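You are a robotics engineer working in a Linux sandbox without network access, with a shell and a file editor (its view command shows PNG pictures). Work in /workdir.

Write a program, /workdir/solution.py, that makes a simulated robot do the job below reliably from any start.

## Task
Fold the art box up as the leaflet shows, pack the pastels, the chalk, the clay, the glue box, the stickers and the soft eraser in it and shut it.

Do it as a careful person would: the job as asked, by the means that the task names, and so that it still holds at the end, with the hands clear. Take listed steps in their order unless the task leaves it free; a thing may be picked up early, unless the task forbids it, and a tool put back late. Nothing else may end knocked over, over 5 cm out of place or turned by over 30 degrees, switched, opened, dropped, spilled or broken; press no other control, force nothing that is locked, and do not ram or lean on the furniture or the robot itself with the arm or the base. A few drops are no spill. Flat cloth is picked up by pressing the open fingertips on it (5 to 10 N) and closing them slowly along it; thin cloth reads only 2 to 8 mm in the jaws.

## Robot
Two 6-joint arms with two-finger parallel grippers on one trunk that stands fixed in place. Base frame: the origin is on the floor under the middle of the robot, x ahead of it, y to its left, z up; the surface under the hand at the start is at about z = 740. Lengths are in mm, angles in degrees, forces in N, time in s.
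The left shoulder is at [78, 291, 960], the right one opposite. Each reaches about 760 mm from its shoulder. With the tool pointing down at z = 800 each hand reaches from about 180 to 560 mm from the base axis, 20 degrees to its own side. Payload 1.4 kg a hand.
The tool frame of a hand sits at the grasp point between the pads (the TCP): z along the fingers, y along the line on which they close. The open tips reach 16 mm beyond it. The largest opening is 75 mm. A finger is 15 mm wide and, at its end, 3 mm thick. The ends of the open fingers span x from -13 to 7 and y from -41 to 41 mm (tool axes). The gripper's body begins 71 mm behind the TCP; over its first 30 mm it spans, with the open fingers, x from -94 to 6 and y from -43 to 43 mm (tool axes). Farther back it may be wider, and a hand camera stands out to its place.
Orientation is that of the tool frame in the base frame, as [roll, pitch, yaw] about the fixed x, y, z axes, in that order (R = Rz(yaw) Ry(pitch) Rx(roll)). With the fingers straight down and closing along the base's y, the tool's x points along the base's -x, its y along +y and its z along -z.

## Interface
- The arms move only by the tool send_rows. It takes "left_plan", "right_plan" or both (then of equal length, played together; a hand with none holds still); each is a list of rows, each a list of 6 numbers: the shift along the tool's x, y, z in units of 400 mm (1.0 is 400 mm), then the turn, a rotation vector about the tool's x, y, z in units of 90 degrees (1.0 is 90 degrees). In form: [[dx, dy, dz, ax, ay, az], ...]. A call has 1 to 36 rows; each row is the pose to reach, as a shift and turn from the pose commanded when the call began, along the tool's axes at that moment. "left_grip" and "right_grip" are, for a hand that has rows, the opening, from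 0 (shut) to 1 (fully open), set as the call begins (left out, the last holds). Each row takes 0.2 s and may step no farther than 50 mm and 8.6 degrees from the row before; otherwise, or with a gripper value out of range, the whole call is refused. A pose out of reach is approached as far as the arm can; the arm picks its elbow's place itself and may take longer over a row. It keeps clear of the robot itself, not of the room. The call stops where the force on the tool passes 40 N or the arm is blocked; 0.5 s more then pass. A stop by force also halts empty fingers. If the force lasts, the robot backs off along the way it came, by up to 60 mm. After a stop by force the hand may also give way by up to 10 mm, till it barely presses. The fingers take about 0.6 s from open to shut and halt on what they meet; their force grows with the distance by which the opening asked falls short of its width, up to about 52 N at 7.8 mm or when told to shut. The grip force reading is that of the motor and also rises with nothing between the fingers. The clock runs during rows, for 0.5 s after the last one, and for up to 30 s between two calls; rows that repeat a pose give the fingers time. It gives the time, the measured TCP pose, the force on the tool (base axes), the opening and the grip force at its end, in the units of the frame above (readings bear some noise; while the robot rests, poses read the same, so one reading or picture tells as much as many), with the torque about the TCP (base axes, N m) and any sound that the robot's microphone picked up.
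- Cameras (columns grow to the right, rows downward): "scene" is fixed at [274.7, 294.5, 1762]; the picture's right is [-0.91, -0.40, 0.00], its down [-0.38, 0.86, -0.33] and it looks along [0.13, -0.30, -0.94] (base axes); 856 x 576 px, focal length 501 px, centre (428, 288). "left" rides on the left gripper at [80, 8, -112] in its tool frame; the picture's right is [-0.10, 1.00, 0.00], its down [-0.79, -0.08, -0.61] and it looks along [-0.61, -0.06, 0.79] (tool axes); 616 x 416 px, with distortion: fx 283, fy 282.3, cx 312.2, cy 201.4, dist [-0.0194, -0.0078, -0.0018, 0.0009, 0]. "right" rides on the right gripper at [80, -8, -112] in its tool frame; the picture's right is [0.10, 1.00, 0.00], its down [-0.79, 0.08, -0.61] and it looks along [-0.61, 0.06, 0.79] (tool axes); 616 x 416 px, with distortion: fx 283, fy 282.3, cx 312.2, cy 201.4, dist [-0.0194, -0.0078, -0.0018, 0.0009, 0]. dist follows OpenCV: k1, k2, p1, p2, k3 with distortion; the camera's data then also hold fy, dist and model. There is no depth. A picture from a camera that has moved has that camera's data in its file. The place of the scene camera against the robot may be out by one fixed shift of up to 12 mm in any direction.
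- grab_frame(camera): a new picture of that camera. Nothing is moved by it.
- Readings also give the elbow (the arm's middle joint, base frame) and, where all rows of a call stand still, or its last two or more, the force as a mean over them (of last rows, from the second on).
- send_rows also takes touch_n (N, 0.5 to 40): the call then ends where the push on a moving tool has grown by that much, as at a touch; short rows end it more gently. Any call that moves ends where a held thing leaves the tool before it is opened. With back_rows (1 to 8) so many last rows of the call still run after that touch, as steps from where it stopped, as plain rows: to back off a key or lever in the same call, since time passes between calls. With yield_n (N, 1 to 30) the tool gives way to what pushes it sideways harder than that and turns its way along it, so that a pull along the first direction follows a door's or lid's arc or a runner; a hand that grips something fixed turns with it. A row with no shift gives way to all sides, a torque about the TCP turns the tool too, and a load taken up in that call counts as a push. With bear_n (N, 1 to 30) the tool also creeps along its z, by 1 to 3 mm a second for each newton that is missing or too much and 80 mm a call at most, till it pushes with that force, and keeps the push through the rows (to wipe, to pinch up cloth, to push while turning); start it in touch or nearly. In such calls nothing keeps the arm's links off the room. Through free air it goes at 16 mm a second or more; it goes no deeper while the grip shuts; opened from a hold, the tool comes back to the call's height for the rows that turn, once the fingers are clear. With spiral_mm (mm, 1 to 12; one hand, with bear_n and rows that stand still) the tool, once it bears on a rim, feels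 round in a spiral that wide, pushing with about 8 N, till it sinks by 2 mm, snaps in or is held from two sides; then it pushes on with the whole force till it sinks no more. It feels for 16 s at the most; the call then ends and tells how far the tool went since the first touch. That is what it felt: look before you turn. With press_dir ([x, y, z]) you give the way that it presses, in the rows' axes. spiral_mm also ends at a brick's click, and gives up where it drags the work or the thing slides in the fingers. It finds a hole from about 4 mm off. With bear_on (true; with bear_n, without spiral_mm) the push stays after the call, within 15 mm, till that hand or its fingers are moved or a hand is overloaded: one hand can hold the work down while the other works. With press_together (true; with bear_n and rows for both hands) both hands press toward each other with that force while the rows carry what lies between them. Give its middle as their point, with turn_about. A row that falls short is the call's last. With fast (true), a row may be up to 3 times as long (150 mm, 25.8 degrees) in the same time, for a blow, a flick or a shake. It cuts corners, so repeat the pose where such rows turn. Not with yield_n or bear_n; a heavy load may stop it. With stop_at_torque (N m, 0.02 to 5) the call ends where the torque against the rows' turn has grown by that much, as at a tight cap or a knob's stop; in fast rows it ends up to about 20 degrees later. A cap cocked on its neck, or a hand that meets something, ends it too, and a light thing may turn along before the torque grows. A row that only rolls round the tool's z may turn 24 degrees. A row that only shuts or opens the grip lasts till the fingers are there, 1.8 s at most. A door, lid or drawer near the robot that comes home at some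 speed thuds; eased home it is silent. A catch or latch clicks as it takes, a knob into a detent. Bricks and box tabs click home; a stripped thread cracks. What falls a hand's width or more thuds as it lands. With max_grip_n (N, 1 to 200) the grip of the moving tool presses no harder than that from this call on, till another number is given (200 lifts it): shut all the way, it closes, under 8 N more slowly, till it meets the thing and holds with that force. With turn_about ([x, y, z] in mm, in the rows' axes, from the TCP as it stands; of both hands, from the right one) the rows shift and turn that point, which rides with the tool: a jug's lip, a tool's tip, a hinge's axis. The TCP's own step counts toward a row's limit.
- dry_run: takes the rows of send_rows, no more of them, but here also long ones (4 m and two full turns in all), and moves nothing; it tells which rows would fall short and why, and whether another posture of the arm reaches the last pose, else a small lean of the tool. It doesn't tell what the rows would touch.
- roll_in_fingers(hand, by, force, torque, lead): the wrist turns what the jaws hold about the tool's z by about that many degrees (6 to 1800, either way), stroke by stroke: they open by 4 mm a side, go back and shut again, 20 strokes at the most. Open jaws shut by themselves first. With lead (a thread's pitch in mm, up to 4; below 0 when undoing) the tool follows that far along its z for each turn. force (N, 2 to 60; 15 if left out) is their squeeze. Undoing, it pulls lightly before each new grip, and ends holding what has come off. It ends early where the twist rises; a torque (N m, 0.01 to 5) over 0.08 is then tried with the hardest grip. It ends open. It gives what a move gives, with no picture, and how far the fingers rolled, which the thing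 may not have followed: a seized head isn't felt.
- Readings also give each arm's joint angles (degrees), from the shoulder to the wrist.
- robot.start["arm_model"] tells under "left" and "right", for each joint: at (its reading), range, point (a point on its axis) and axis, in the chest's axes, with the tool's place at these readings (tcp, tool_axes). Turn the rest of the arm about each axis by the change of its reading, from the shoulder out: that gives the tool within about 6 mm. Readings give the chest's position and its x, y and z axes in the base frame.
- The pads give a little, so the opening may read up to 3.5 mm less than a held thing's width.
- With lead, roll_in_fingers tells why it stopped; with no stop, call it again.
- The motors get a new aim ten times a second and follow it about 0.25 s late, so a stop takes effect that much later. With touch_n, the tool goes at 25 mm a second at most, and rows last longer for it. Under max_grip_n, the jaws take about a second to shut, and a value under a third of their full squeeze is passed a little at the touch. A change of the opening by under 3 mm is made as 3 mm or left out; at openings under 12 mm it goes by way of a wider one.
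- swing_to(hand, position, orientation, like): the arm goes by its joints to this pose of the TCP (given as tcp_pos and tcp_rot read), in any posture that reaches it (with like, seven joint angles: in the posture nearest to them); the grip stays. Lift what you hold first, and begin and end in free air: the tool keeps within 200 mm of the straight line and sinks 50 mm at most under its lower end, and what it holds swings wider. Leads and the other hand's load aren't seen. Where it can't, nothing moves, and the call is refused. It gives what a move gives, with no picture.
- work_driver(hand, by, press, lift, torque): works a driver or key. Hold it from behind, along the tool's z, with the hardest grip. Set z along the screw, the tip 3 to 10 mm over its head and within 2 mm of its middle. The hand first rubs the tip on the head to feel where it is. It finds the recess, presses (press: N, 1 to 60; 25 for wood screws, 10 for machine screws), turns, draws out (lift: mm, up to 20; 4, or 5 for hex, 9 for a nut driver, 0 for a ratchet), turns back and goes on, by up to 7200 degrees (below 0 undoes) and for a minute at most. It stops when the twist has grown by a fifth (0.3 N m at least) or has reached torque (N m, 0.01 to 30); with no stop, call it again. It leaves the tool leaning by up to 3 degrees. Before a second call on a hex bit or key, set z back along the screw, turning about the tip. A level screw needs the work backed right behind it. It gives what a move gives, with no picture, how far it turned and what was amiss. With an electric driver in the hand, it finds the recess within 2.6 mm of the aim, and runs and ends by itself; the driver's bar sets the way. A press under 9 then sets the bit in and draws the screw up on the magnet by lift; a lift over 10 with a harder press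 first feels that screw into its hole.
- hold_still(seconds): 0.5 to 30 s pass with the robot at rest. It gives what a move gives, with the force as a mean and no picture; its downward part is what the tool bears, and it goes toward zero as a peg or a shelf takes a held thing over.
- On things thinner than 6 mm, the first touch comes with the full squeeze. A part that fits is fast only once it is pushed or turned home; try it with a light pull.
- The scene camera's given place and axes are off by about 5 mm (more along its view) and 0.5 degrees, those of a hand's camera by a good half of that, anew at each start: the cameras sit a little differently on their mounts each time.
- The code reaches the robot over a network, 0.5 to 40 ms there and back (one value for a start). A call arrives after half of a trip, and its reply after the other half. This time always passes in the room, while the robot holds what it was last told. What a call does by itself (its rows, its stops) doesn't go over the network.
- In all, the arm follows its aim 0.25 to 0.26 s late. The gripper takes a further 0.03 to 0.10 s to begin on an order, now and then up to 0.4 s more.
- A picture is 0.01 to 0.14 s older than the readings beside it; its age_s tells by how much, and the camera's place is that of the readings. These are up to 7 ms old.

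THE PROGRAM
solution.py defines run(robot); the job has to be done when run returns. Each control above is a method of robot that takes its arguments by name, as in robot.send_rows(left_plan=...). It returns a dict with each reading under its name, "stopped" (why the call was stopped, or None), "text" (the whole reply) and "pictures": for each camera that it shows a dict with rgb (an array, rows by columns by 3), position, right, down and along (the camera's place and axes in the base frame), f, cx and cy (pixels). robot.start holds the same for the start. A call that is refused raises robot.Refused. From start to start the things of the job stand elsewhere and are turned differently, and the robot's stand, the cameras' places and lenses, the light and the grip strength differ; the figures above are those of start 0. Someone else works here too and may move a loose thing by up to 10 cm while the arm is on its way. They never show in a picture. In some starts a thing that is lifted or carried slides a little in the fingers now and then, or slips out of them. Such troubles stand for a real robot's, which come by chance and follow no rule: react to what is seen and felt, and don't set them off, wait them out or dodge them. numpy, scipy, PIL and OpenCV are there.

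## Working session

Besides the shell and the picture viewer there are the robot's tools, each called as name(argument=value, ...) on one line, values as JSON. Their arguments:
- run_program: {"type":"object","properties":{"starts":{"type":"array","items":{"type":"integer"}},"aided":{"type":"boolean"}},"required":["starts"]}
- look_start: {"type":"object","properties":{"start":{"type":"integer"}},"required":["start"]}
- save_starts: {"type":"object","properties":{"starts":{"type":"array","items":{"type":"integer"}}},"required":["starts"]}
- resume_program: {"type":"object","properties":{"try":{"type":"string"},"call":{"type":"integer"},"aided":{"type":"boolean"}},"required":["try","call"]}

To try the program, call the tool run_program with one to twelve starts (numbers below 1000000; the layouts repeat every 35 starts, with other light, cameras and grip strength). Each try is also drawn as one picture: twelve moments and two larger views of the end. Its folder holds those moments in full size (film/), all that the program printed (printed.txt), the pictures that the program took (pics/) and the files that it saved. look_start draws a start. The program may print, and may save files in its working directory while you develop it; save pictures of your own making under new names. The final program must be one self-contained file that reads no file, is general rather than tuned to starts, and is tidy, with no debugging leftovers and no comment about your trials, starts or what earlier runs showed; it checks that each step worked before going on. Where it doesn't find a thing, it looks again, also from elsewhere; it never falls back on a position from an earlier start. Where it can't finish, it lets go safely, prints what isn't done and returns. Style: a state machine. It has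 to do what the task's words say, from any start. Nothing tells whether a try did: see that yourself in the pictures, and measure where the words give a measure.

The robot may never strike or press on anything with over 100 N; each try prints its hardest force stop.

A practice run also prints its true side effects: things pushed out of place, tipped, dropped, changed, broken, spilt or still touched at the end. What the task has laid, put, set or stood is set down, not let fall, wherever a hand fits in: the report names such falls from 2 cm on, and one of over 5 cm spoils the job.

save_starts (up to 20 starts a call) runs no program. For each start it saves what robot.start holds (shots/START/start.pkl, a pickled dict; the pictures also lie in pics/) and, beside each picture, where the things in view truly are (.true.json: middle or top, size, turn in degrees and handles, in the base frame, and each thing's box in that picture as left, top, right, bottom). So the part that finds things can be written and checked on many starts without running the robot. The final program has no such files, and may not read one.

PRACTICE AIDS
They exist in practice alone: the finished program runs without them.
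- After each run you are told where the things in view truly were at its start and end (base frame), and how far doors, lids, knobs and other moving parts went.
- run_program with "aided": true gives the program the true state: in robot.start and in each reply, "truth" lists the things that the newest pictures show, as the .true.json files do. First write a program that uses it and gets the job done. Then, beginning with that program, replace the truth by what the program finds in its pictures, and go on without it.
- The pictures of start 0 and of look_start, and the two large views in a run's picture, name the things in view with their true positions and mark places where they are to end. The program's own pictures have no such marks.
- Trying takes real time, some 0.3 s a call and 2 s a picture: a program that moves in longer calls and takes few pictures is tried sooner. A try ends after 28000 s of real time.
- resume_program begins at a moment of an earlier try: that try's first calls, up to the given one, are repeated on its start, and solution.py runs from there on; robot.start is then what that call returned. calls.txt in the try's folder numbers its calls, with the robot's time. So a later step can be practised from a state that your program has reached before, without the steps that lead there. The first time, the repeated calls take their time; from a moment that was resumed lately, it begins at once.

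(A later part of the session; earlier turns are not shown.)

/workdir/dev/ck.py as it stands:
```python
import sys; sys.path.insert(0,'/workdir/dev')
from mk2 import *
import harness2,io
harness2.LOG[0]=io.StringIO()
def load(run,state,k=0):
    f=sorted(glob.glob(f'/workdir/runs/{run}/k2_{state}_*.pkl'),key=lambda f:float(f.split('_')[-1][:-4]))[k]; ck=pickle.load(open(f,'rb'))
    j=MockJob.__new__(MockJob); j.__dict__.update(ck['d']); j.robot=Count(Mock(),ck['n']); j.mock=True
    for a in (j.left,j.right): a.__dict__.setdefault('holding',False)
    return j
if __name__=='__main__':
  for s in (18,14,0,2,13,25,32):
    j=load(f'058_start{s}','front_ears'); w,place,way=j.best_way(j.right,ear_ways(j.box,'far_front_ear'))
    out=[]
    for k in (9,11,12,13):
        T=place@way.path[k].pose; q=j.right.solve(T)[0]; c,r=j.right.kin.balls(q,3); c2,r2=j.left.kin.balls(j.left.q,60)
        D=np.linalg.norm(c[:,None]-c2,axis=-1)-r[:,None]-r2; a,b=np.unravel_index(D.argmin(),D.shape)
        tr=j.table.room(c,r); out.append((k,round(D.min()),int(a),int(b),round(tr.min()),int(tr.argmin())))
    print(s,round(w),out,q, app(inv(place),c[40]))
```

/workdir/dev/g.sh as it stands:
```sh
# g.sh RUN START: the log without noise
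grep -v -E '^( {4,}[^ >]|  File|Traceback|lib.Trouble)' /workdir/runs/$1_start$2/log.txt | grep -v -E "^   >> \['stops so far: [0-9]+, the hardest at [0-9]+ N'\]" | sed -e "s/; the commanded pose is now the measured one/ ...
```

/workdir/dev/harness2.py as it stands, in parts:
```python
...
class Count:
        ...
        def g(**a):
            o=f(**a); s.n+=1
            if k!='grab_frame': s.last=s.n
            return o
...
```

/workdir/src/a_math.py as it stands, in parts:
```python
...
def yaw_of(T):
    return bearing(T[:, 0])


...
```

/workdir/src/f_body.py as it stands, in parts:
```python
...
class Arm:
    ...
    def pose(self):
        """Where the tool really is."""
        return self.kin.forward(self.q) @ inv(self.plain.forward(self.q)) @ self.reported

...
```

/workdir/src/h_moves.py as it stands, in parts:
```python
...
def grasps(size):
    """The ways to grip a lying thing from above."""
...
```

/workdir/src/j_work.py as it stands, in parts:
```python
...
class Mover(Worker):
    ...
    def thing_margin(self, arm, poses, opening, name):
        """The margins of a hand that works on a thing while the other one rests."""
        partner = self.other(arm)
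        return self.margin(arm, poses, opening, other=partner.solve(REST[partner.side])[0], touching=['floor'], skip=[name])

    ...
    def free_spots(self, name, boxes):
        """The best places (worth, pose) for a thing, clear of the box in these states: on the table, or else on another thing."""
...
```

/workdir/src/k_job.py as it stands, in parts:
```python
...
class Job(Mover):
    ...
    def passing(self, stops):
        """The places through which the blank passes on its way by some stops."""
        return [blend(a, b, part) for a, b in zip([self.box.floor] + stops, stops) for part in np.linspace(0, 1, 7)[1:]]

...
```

run_program(starts=[7,4], aided=true)

```text
start 7: the program ran to its end; ended at 1063 s after 629 calls; force stops 0; side effects: none; picture: runs/073_start7/film.png
truly, at the start (base frame, mm): art box middle [358.0, -341.0, 741.0], turned -66.0 degrees; pastels middle [771.0, -144.0, 748.0], turned -113.0 degrees; art box inside top [360.0, -340.0, 743.0], turned -66.0 degrees; chalk middle [713.0, 35.0, 750.0], turned -68.0 degrees; clay middle [643.0, -70.0, 749.0], turned -38.0 degrees; glue box middle [379.0, -687.0, 750.0], turned -41.0 degrees; stickers middle [67.0, -482.0, 750.0], turned 125.0 degrees; soft eraser middle [321.0, -582.0, 748.0], turned 133.0 degrees; art box inner wall middle [200.0, -410.0, 741.0], turned to -0.0 degrees (shut 90.0, open 0.0); art box right front ear middle [307.0, -503.0, 741.0], turned to -0.0 degrees (shut 90.0, open 0.0); art box wall top middle [227.0, -399.0, 741.0], turned to -0.0 degrees (shut 90.0, open 0.0); art box front wall middle [255.0, -387.0, 741.0], turned to -0.0 degrees (shut 90.0, open 0.0); art box right side middle [410.0, -458.0, 741.0], turned to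 0.0 degrees (shut 90.0, open 0.0); art box left front ear middle [204.0, -269.0, 741.0], turned to -0.0 degrees (shut 90.0, open 0.0); art box left side middle [306.0, -224.0, 741.0], turned to 0.0 degrees (shut 90.0, open 0.0)
truly, at the end (base frame, mm): art box middle [422.0, -157.0, 741.0], turned -7.0 degrees; pastels middle [391.0, -125.0, 751.0], turned 173.0 degrees; art box inside top [423.0, -155.0, 743.0], turned -7.0 degrees; chalk middle [394.0, -123.0, 770.0], turned -9.0 degrees; clay middle [381.0, -188.0, 752.0], turned -8.0 degrees; glue box middle [466.0, -166.0, 753.0], turned 83.0 degrees; stickers middle [67.0, -482.0, 750.0], turned 125.0 degrees; soft eraser middle [387.0, -194.0, 769.0], turned 172.0 degrees; art box wall top middle [412.0, -240.0, 795.0], turned to 87.1 degrees (shut 90.0, open 0.0); art box front wall middle [411.0, -243.0, 768.0], turned to 89.5 degrees (shut 90.0, open 0.0); art box inner wall middle [412.0, -236.0, 769.0], turned to 92.1 degrees (shut 90.0, open 0.0); art box left side middle [321.0, -144.0, 768.0], turned to 89.4 degrees (shut 90.0, open 0.0); art box lid flap middle [459.0, 131.0, 830.0], turned to 76.0 degrees (shut 90.0, open 0.0); art box left lid wing middle [353.0, 65.0, 804.0], turned to 91.1 degrees (shut 90.0, open 0.0); art box right side middle [523.0, -170.0, 768.0], turned to 89.3 degrees (shut 90.0, open 0.0); art box left back ear middle [361.0, -65.0, 768.0], turned to 90.6 degrees (shut 90.0, open 0.0)
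truly, parts that move: art box inner wall turns from 90 (shut) to 0 (open) degrees: -0 at the start, -0 to 119.9 on the way, 92.1 at the end; art box right front ear turns from 90 (shut) to 0 (open) degrees: -0 at the start, -76.9 to 146 on the way, 89.6 at the end; art box wall top turns from 90 (shut) to 0 (open) degrees: -0 at the start, -0 to 97.3 on the way, 87.1 at the end; art box front wall turns from 90 (shut) to 0 (open) degrees: -0 at the start, -0 to 90.5 on the way, 89.5 at the end; art box right side turns from 90 (shut) to 0 (open) degrees: 0 at the start, 0 to 160.9 on the way, 89.3 at the end; art box left front ear turns from 90 (shut) to 0 (open) degrees: -0 at the start, -78.9 to 145 on the way, 89.6 at the end; art box left side turns from 90 (shut) to 0 (open) degrees: 0 at the start, -0.4 to 161.4 on the way, 89.4 at the end; art box left back ear turns from 90 (shut) to 0 (open) degrees: 0 at the start, -78.9 to 172 on the way, 90.6 at the end

start 4: the program ran to its end; ended at 332 s after 151 calls; force stops 0; side effects: none; picture: runs/073_start4/film.png
truly, at the start (base frame, mm): art box middle [420.0, -366.0, 741.0], turned -38.0 degrees; pastels middle [653.0, 64.0, 748.0], turned 143.0 degrees; art box inside top [421.0, -365.0, 743.0], turned -38.0 degrees; chalk middle [702.0, -84.0, 750.0], turned 128.0 degrees; clay middle [505.0, 8.0, 749.0], turned -29.0 degrees; glue box middle [88.0, -512.0, 750.0], turned -110.0 degrees; stickers middle [216.0, -611.0, 750.0], turned -5.0 degrees; soft eraser middle [337.0, -622.0, 748.0], turned -35.0 degrees; art box left front ear middle [250.0, -377.0, 741.0], turned to -0.0 degrees (shut 90.0, open 0.0); art box left side middle [319.0, -288.0, 741.0], turned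 to 0.0 degrees (shut 90.0, open 0.0); art box front wall middle [351.0, -456.0, 741.0], turned to -0.0 degrees (shut 90.0, open 0.0); art box wall top middle [333.0, -480.0, 741.0], turned to -0.0 degrees (shut 90.0, open 0.0); art box inner wall middle [315.0, -503.0, 741.0], turned to -0.0 degrees (shut 90.0, open 0.0); art box left back ear middle [388.0, -199.0, 741.0], turned to 0.0 degrees (shut 90.0, open 0.0); art box back wall middle [489.0, -277.0, 741.0], turned to -0.0 degrees (shut 90.0, open 0.0); art box right front ear middle [453.0, -534.0, 741.0], turned to -0.0 degrees (shut 90.0, open 0.0)
truly, at the end (base frame, mm): art box middle [420.0, -366.0, 741.0], turned -38.0 degrees; pastels middle [567.0, 10.0, 748.0], turned 135.0 degrees; art box inside top [421.0, -365.0, 743.0], turned -38.0 degrees; chalk middle [702.0, -84.0, 750.0], turned 128.0 degrees; glue box middle [88.0, -512.0, 750.0], turned -110.0 degrees; stickers middle [216.0, -611.0, 750.0], turned -5.0 degrees; soft eraser middle [337.0, -622.0, 748.0], turned -35.0 degrees; art box left side middle [319.0, -288.0, 741.0], turned to 0.0 degrees (shut 90.0, open 0.0); art box left front ear middle [250.0, -377.0, 741.0], turned to -0.0 degrees (shut 90.0, open 0.0); art box left back ear middle [388.0, -199.0, 741.0], turned to 0.0 degrees (shut 90.0, open 0.0); art box front wall middle [351.0, -456.0, 741.0], turned to -0.0 degrees (shut 90.0, open 0.0); art box back wall middle [489.0, -277.0, 741.0], turned to -0.0 degrees (shut 90.0, open 0.0); art box wall top middle [333.0, -480.0, 741.0], turned to -0.0 degrees (shut 90.0, open 0.0); art box inner wall middle [315.0, -503.0, 741.0], turned to -0.0 degrees (shut 90.0, open 0.0); art box left lid wing middle [465.0, -117.0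, 741.0], turned to 0.0 degrees (shut 90.0, open 0.0); art box right side middle [522.0, -445.0, 741.0], turned to 0.0 degrees (shut 90.0, open 0.0)
truly, parts that move: art box left front ear turns from 90 (shut) to 0 (open) degrees: -0 at the start, -0 to -0 on the way, -0 at the end; art box left side turns from 90 (shut) to 0 (open) degrees: 0 at the start, 0 to 0 on the way, 0 at the end; art box front wall turns from 90 (shut) to 0 (open) degrees: -0 at the start, -0 to -0 on the way, -0 at the end; art box wall top turns from 90 (shut) to 0 (open) degrees: -0 at the start, -0 to -0 on the way, -0 at the end; art box inner wall turns from 90 (shut) to 0 (open) degrees: -0 at the start, -0 to -0 on the way, -0 at the end; art box left back ear turns from 90 (shut) to 0 (open) degrees: 0 at the start, 0 to 0 on the way, 0 at the end; art box back wall turns from 90 (shut) to 0 (open) degrees: -0 at the start, -0 to -0 on the way, -0 at the end; art box right front ear turns from 90 (shut) to 0 (open) degrees: -0 at the start, -0 to -0 on the way, -0 at the end
```

```bash
cd /workdir; for s in 7 4; do sh dev/g.sh 073 $s 170 | grep -v "evidence\|poked\|drawn:\|grip:\|bent:\|swept\|SNAP\|lifted:\|  at \|  put:\|CLOSE\|^== [a-z_]* at.*cpu [0-4]\.\|  pick\|  found" ; done
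```

```text
blank [ 359.3 -340.3] -66.2 err [1.3 0.7] -0.2 offsets [-0.7  0.5 -0.3 -0.4 -1.2  0.4 -0.2 -0.9  0.4  0.1 -0.1] [-0.4 -0.   0.5 -3.2 -1.9  1.   0.2  2.7 -1.4 -0.1 -0.3]
things [('past', (3, 1, 0, 17)), ('glue', (2, -2, -3, 20)), ('stic', (2, 0, 0, 20)), ('chal', (4, 0, 4, 21)), ('clay', (2, 0, 1, 18)), ('soft', (2, 0, -1, 16))]
table [ 217.8 -217.8] -45.0 [(array([ 0.7, -0.7,  0. ]), np.float64(978.6357851621818)), (array([-0.7, -0.7,  0. ]), np.float64(376.1808075912433))]
== plan_work at call 73, 116 s, cpu 28.6
work -12.7 [ 400. -130.] -15 [(280, -275, -28), (400, -130, -15)] {'clay'} [] 0
drag 8 2 [ 315. -304.] -45
drag 9 2 [ 280. -275.] -28
drag 9 2 [ 395. -136.] -16
plan 7
  side: l tip [-106.4   16.8   96.5] err [ 5.7 -2.2  6.1] [-0.4 -1.6 -0.2] F [ 3.  -0.3  0.7] w 2.0
  OFF left [19.   3.3] call 135 [ 54.7  21.9 100.   19.3  82.8 -61.3] [ 54.1  22.2  98.6  17.3  83.4 -61.4]
  landed: l tip [-114.5    9.1   32.5] err [ 7.  -3.1 10.7] [-0.3 -1.9 -0.7] F [ 0.  -0.1  2.9] w 2.0
  OFF right [127.6  25.8] call 157 [ 16.7  37.3 106.9  26.3  68.6 -56. ] [ 17.8  44.5 112.3  38.5  67.3 -53.2]
plan 12
plan -28
plan 5 (array([ 406., -126.]), -18)
  OFF left [131.8  22. ] call 197 [ 38.9  49.3  90.5  18.3  62.7 -64.7] [ 38.6  57.5  94.5  27.   68.7 -64. ]
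   >> ['heard: click, click']
  slid: r tip [ -0.2 -84.4   9.1] err [-0.2 -1.2 -7.9] [-0.4 -0.3  0.5] F [-1.5  0.9  7.7] w 9.2
  pressed: r tip [ -0.4 -83.7  54. ] err [-0.4 -0.4 -1. ] [-0.4 -0.3  0.2] F [-0.8  1.1 26.8] w 0.0
  front: r tip [ -0.1 -82.8  19.2] err [-0.1  0.4  1.2] [-0.1 -0.1  0.3] F [-1.1 -1.2  0.2] w 8.6
plan 13
plan 5 (array([ 370., -180.]), 18)
plan 6 (array([ 395., -180.]), -14)
plan 12 (array([ 420., -180.]), -14)
plan 13 (array([ 420., -180.]), 10)
== fold_wings at call 316, 599 s, cpu 10.8
plan 14 (array([ 420., -180.]), 34)
== fold_wings at call 334, 636 s, cpu 5.5
plan 3 (array([ 445., -105.]), -14)
plan -2 (array([ 420., -155.]), -6)
  put glue box [5.2 0.4]
draw pastels [ 774. -143.] [ 675. -242.]
  drawn pastels [3.5 5.8]
draw pastels [ 676. -245.] [ 549. -372.]
  drawn pastels [ 3.5 14.7]
  put pastels [4.  0.4]
draw chalk [717.  35.] [665.  65.]
  OFF left [115.3  20.2] call 442 [ 16.8  63.9  78.4 -15.6  65.8 -36. ] [ 16.2  67.1  81.7  -2.7  67.5 -34.7]
  drawn chalk [59.1  0.4]
draw chalk [716.  36.] [673.  78.]
  drawn chalk [18.7  1.6]
draw chalk [684.  63.] [662.  75.]
  drawn chalk [3.7 0.5]
  put chalk [1.2 1.8]
draw clay [645. -70.] [621. -64.]
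  drawn clay [6.  0.8]
  put clay [5.6 0.9]
  put soft eraser [2.9 0.4]
draw stickers [  69. -482.] [ 197. -609.]
PRINT pack: a pose is out of reach of the right arm
draw stickers [  70. -482.] [ 197. -609.]
PRINT pack: a pose is out of reach of the right arm
draw stickers [  69. -481.] [ 196. -608.]
PRINT pack: a pose is out of reach of the right arm
draw stickers [  69. -482.] [ 197. -609.]
PRINT pack: a pose is out of reach of the right arm
draw stickers [  70. -482.] [ 197. -609.]
PRINT pack: a pose is out of reach of the right arm
draw stickers [  70. -482.] [ 197. -609.]
PRINT pack: a pose is out of reach of the right arm
blank [ 419.8 -364.7] -37.9 err [-0.2  1.3] 0.1 offsets [ 0.1 -0.  -0.  -1.7  0.5 -1.1  0.1  0.6  0.7  0.  -0. ] [-0.3  0.2  0.6  0.6 -0.1 -2.8 -0.1  0.8 -0.2  0.1 -0.1]
things [('past', (3, 0, 1, 17)), ('glue', (-1, 2, 0, 20)), ('stic', (0, 3, 0, 20)), ('chal', (3, 2, 1, 21)), ('clay', (-1, 3, -1, 18)), ('soft', (-1, 1, -3, 16))]
table [ 217.8 -217.8] -45.0 [(array([ 0.7, -0.7,  0. ]), np.float64(992.7779207859127)), (array([-0.7, -0.7,  0. ]), np.float64(376.1808075912433))]
== plan_work at call 73, 124 s, cpu 27.1
work -22.5 [ 400. -130.] -15 [(385, -327, -15), (400, -130, -15)] {'clay', 'pastels', 'chalk'} ['pastels', 'clay'] 0
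  put clay [2.2 0.6]
draw pastels [656.  64.] [569.  14.]
  drawn pastels [0.7 9.9]
PRINT plan_work: the pastels cannot be moved to a better place
== recover at call 107, 213 s, cpu 28.9
work -18.5 [ 400. -130.] -15 [(410, -327, -21), (400, -130, -15)] {'pastels', 'chalk'} ['pastels'] 0
PRINT plan_work: the pastels cannot be moved to a better place
== recover at call 119, 233 s, cpu 18.2
work -18.5 [ 400. -130.] -15 [(410, -327, -21), (400, -130, -15)] {'pastels', 'chalk'} ['pastels'] 0
PRINT plan_work: the pastels cannot be moved to a better place
== recover at call 128, 258 s, cpu 18.0
work -18.5 [ 400. -130.] -15 [(410, -327, -21), (400, -130, -15)] {'pastels', 'chalk'} ['pastels'] 0
PRINT plan_work: the pastels cannot be moved to a better place
== recover at call 136, 282 s, cpu 19.0
work -18.5 [ 400. -130.] -15 [(410, -327, -15), (400, -130, -15)] {'pastels', 'chalk'} ['pastels'] 0
PRINT plan_work: the pastels cannot be moved to a better place
== recover at call 144, 308 s, cpu 18.6
PRINT Not done: the box is not folded up, nothing is packed and it is not shut.
== None at call 151, 332 s, cpu 0.0
```

```bash
cd /workdir/dev; cat > q17.py <<'E'
from ck import *
j=load('073_start4','recover',0); name='pastels'; print({k:(b.pose[:3,3].round().tolist(),round(yaw_of(b.pose))) for k,b in j.blocks.items() if k in THINGS})
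floors=[j.box.floor,*j.passing(j.stops),j.place,j.place@pose([0,-70,0])]; boxes=[j.box.but(f) for f in floors]
F=j.free_spots(name,boxes); print(len(F),[(round(w),T[:3,3].round().tolist()) for w,T in F[::4]])
b=j.blocks[name]; G=grasps(b.size)
for a in (j.left,j.right):
    P=b.pose@np.array([g.pose for g in G]); m=np.min([j.thing_margin(a,up(P,h),OPEN,name) for h in (0,20,40)],0); print(a.side,np.sort(m)[-8:])
    goals=np.array([T for _,T in F]); print([round(np.min([j.thing_margin(a,up(goals@G[k].held,h),62,name) for h in (0,31,62)],0).max()) for k in np.argsort(m)[-8:]])
E
python3 q17.py; sh g.sh 073 4 170 2>/dev/null | head -0; cd ..; sh dev/g.sh 073 4 170 | sed -n 5,30p
```

```text
{'pastels': ([570.0, 14.0, 748.0], 134), 'stickers': ([216.0, -608.0, 750.0], -5), 'chalk': ([705.0, -82.0, 750.0], 129), 'soft eraser': ([336.0, -621.0, 748.0], 142), 'glue box': ([87.0, -510.0, 750.0], 70), 'clay': ([292.0, -679.0, 749.0], 1)}
206 [(-64, [490.0, -660.0, 748.0]), (-65, [450.0, -680.0, 748.0]), (-65, [510.0, -640.0, 748.0]), (-65, [470.0, -660.0, 748.0]), (-65, [510.0, -660.0, 748.0]), (-65, [450.0, -660.0, 748.0]), (-66, [470.0, -680.0, 748.0]), (-67, [530.0, -660.0, 748.0]), (-67, [490.0, -640.0, 748.0]), (-67, [490.0, -680.0, 748.0]), (-67, [430.0, -700.0, 748.0]), (-67, [450.0, -700.0, 748.0]), (-67, [510.0, -680.0, 748.0]), (-68, [430.0, -680.0, 748.0]), (-68, [470.0, -700.0, 748.0]), (-68, [530.0, -640.0, 748.0]), (-68, [530.0, -680.0, 748.0]), (-69, [490.0, -700.0, 748.0]), (-69, [550.0, -680.0, 748.0]), (-70, [510.0, -700.0, 748.0]), (-70, [550.0, -660.0, 748.0]), (-70, [410.0, -700.0, 748.0]), (-70, [530.0, -700.0, 748.0]), (-73, [570.0, -680.0, 748.0]), (-74, [550.0, -700.0, 748.0]), (-14, [450.0, -680.0, 748.0]), (-15, [430.0, -700.0, 748.0]), (-15, [450.0, -660.0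, 748.0]), (-15, [490.0, -660.0, 748.0]), (-15, [470.0, -660.0, 748.0]), (-16, [470.0, -680.0, 748.0]), (-16, [450.0, -700.0, 748.0]), (-16, [430.0, -680.0, 748.0]), (-17, [510.0, -660.0, 748.0]), (-17, [490.0, -680.0, 748.0]), (-17, [410.0, -700.0, 748.0]), (-17, [470.0, -700.0, 748.0]), (-17, [510.0, -640.0, 748.0]), (-18, [490.0, -640.0, 748.0]), (-19, [510.0, -680.0, 748.0]), (-19, [490.0, -700.0, 748.0]), (-19, [530.0, -660.0, 748.0]), (-20, [530.0, -680.0, 748.0]), (-20, [510.0, -700.0, 748.0]), (-21, [530.0, -640.0, 748.0]), (-22, [550.0, -680.0, 748.0]), (-22, [530.0, -700.0, 748.0]), (-23, [550.0, -660.0, 748.0]), (-26, [550.0, -700.0, 748.0]), (-26, [570.0, -680.0, 748.0]), (-30, [216.0, -608.0, 768.0]), (-30, [292.0, -679.0, 766.0])]
left [-2.6  1.3 12.7 18.4 22.4 26.4 28.3 29.7]
[-115, -115, -95, -95, -95, -77, -77, -77]
right [-13.6 -11.7  -9.7  -8.3  -7.7  -7.5  -6.8  -6. ]
[18, 18, 11, 34, 0, 11, 7, 27]
work -22.5 [ 400. -130.] -15 [(385, -327, -15), (400, -130, -15)] {'clay', 'pastels', 'chalk'} ['pastels', 'clay'] 0
  found clay [504.8  10.1 749. ] err [-0.5  0.7  0. ] -1 (75, 30, 18) tilt 0 views 4
  pick clay right [1.5 0.1]
  at clay: r tip [-163.8  346.8    2.8] err [ 0.6 -0.  -0.3] [-0.1  0.1 -0.2] F [ 0.3  0.1 -0.3] w 56.0
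  lifted: r tip [-163.8  344.6   35.2] err [-0.7 -3.4 -7.9] [-1.2  0.3 -0. ] F [ 1.   0.2 -1.6] w 29.4
  put: r tip [  91.4 -327.     2.7] err [ 0.4  1.7 -0.4] [ 0.4 -0.2 -0.2] F [0.5 0.4 1.6] w 29.4
  found clay [ 291.8 -678.7  749. ] err [0.6 0.5 0. ] 1 (75, 30, 18) tilt 0 views 2
  put clay [2.2 0.6]
draw pastels [656.  64.] [569.  14.]
  found pastels [655.2  65.6 748.5] err [1.8 0.5 0.5] -1 (92, 54, 17) tilt 0 views 2
  pick pastels left [1.9 2.1]
  CLOSE left 1 [-72.6 492.8  18.2]
  poked: l tip [-80.6 489.8  14.1] err [-8.  -3.  -4.1] [-0.6  2.1 -0.3] F [-3.3 -2.2 11.7] w 0.0
  CLOSE left 1 [-78.9 477.3  18.2]
  drawn: l tip [-82.8 478.1  13.3] err [-4.   0.8 -4.9] [-0.5  1.2 -0.1] F [ 0.7  4.3 11.5] w 0.0
  CLOSE left 1 [-91.4 446.2  18.2]
  drawn: l tip [-92.9 444.2  13.5] err [-1.5 -2.  -4.8] [-0.5  0.4 -0.2] F [2.  2.2 9.9] w 0.0
  drawn: l tip [-112.   395.8   13.6] err [-1.9 -3.9 -4.6] [-0.5  0.7 -0.6] F [ 1.1  2.5 10.1] w 0.0
  found pastels [570.1  13.6 748.5] err [2.7 2.3 0.5] -1 (92, 54, 17) tilt 0 views 2
  drawn pastels [0.7 9.9]
PRINT plan_work: the pastels cannot be moved to a better place
== recover at call 107, 213 s, cpu 28.9
SNAP 0 look 0.95 [ 420. -365.] -38 err [-0.2 -0.1 -0.1] tilt 0 
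== plan_work at call 114, 230 s, cpu 0.3
work -18.5 [ 400. -130.] -15 [(410, -327, -21), (400, -130, -15)] {'pastels', 'chalk'} ['pastels'] 0
PRINT plan_work: the pastels cannot be moved to a better place
```

```bash
cd /workdir; ls; wc -l src/*.py; ls runs | tail -5; cat dev/q17.py
```

```text
bak
dev
pics
runs
shots
solution.py
src
start0
   147 src/a_math.py
   133 src/b_arm.py
    96 src/c_box.py
   140 src/d_view.py
   232 src/e_track.py
   223 src/e_where.py
   255 src/f_body.py
   323 src/h_moves.py
   229 src/i_survey.py
   482 src/j_work.py
   500 src/k_job.py
  2760 total
070_start7
071_start7
072_start7
073_start4
073_start7
from ck import *
j=load('073_start4','recover',0); name='pastels'; print({k:(b.pose[:3,3].round().tolist(),round(yaw_of(b.pose))) for k,b in j.blocks.items() if k in THINGS})
floors=[j.box.floor,*j.passing(j.stops),j.place,j.place@pose([0,-70,0])]; boxes=[j.box.but(f) for f in floors]
F=j.free_spots(name,boxes); print(len(F),[(round(w),T[:3,3].round().tolist()) for w,T in F[::4]])
b=j.blocks[name]; G=grasps(b.size)
for a in (j.left,j.right):
    P=b.pose@np.array([g.pose for g in G]); m=np.min([j.thing_margin(a,up(P,h),OPEN,name) for h in (0,20,40)],0); print(a.side,np.sort(m)[-8:])
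    goals=np.array([T for _,T in F]); print([round(np.min([j.thing_margin(a,up(goals@G[k].held,h),62,name) for h in (0,31,62)],0).max()) for k in np.argsort(m)[-8:]])
```

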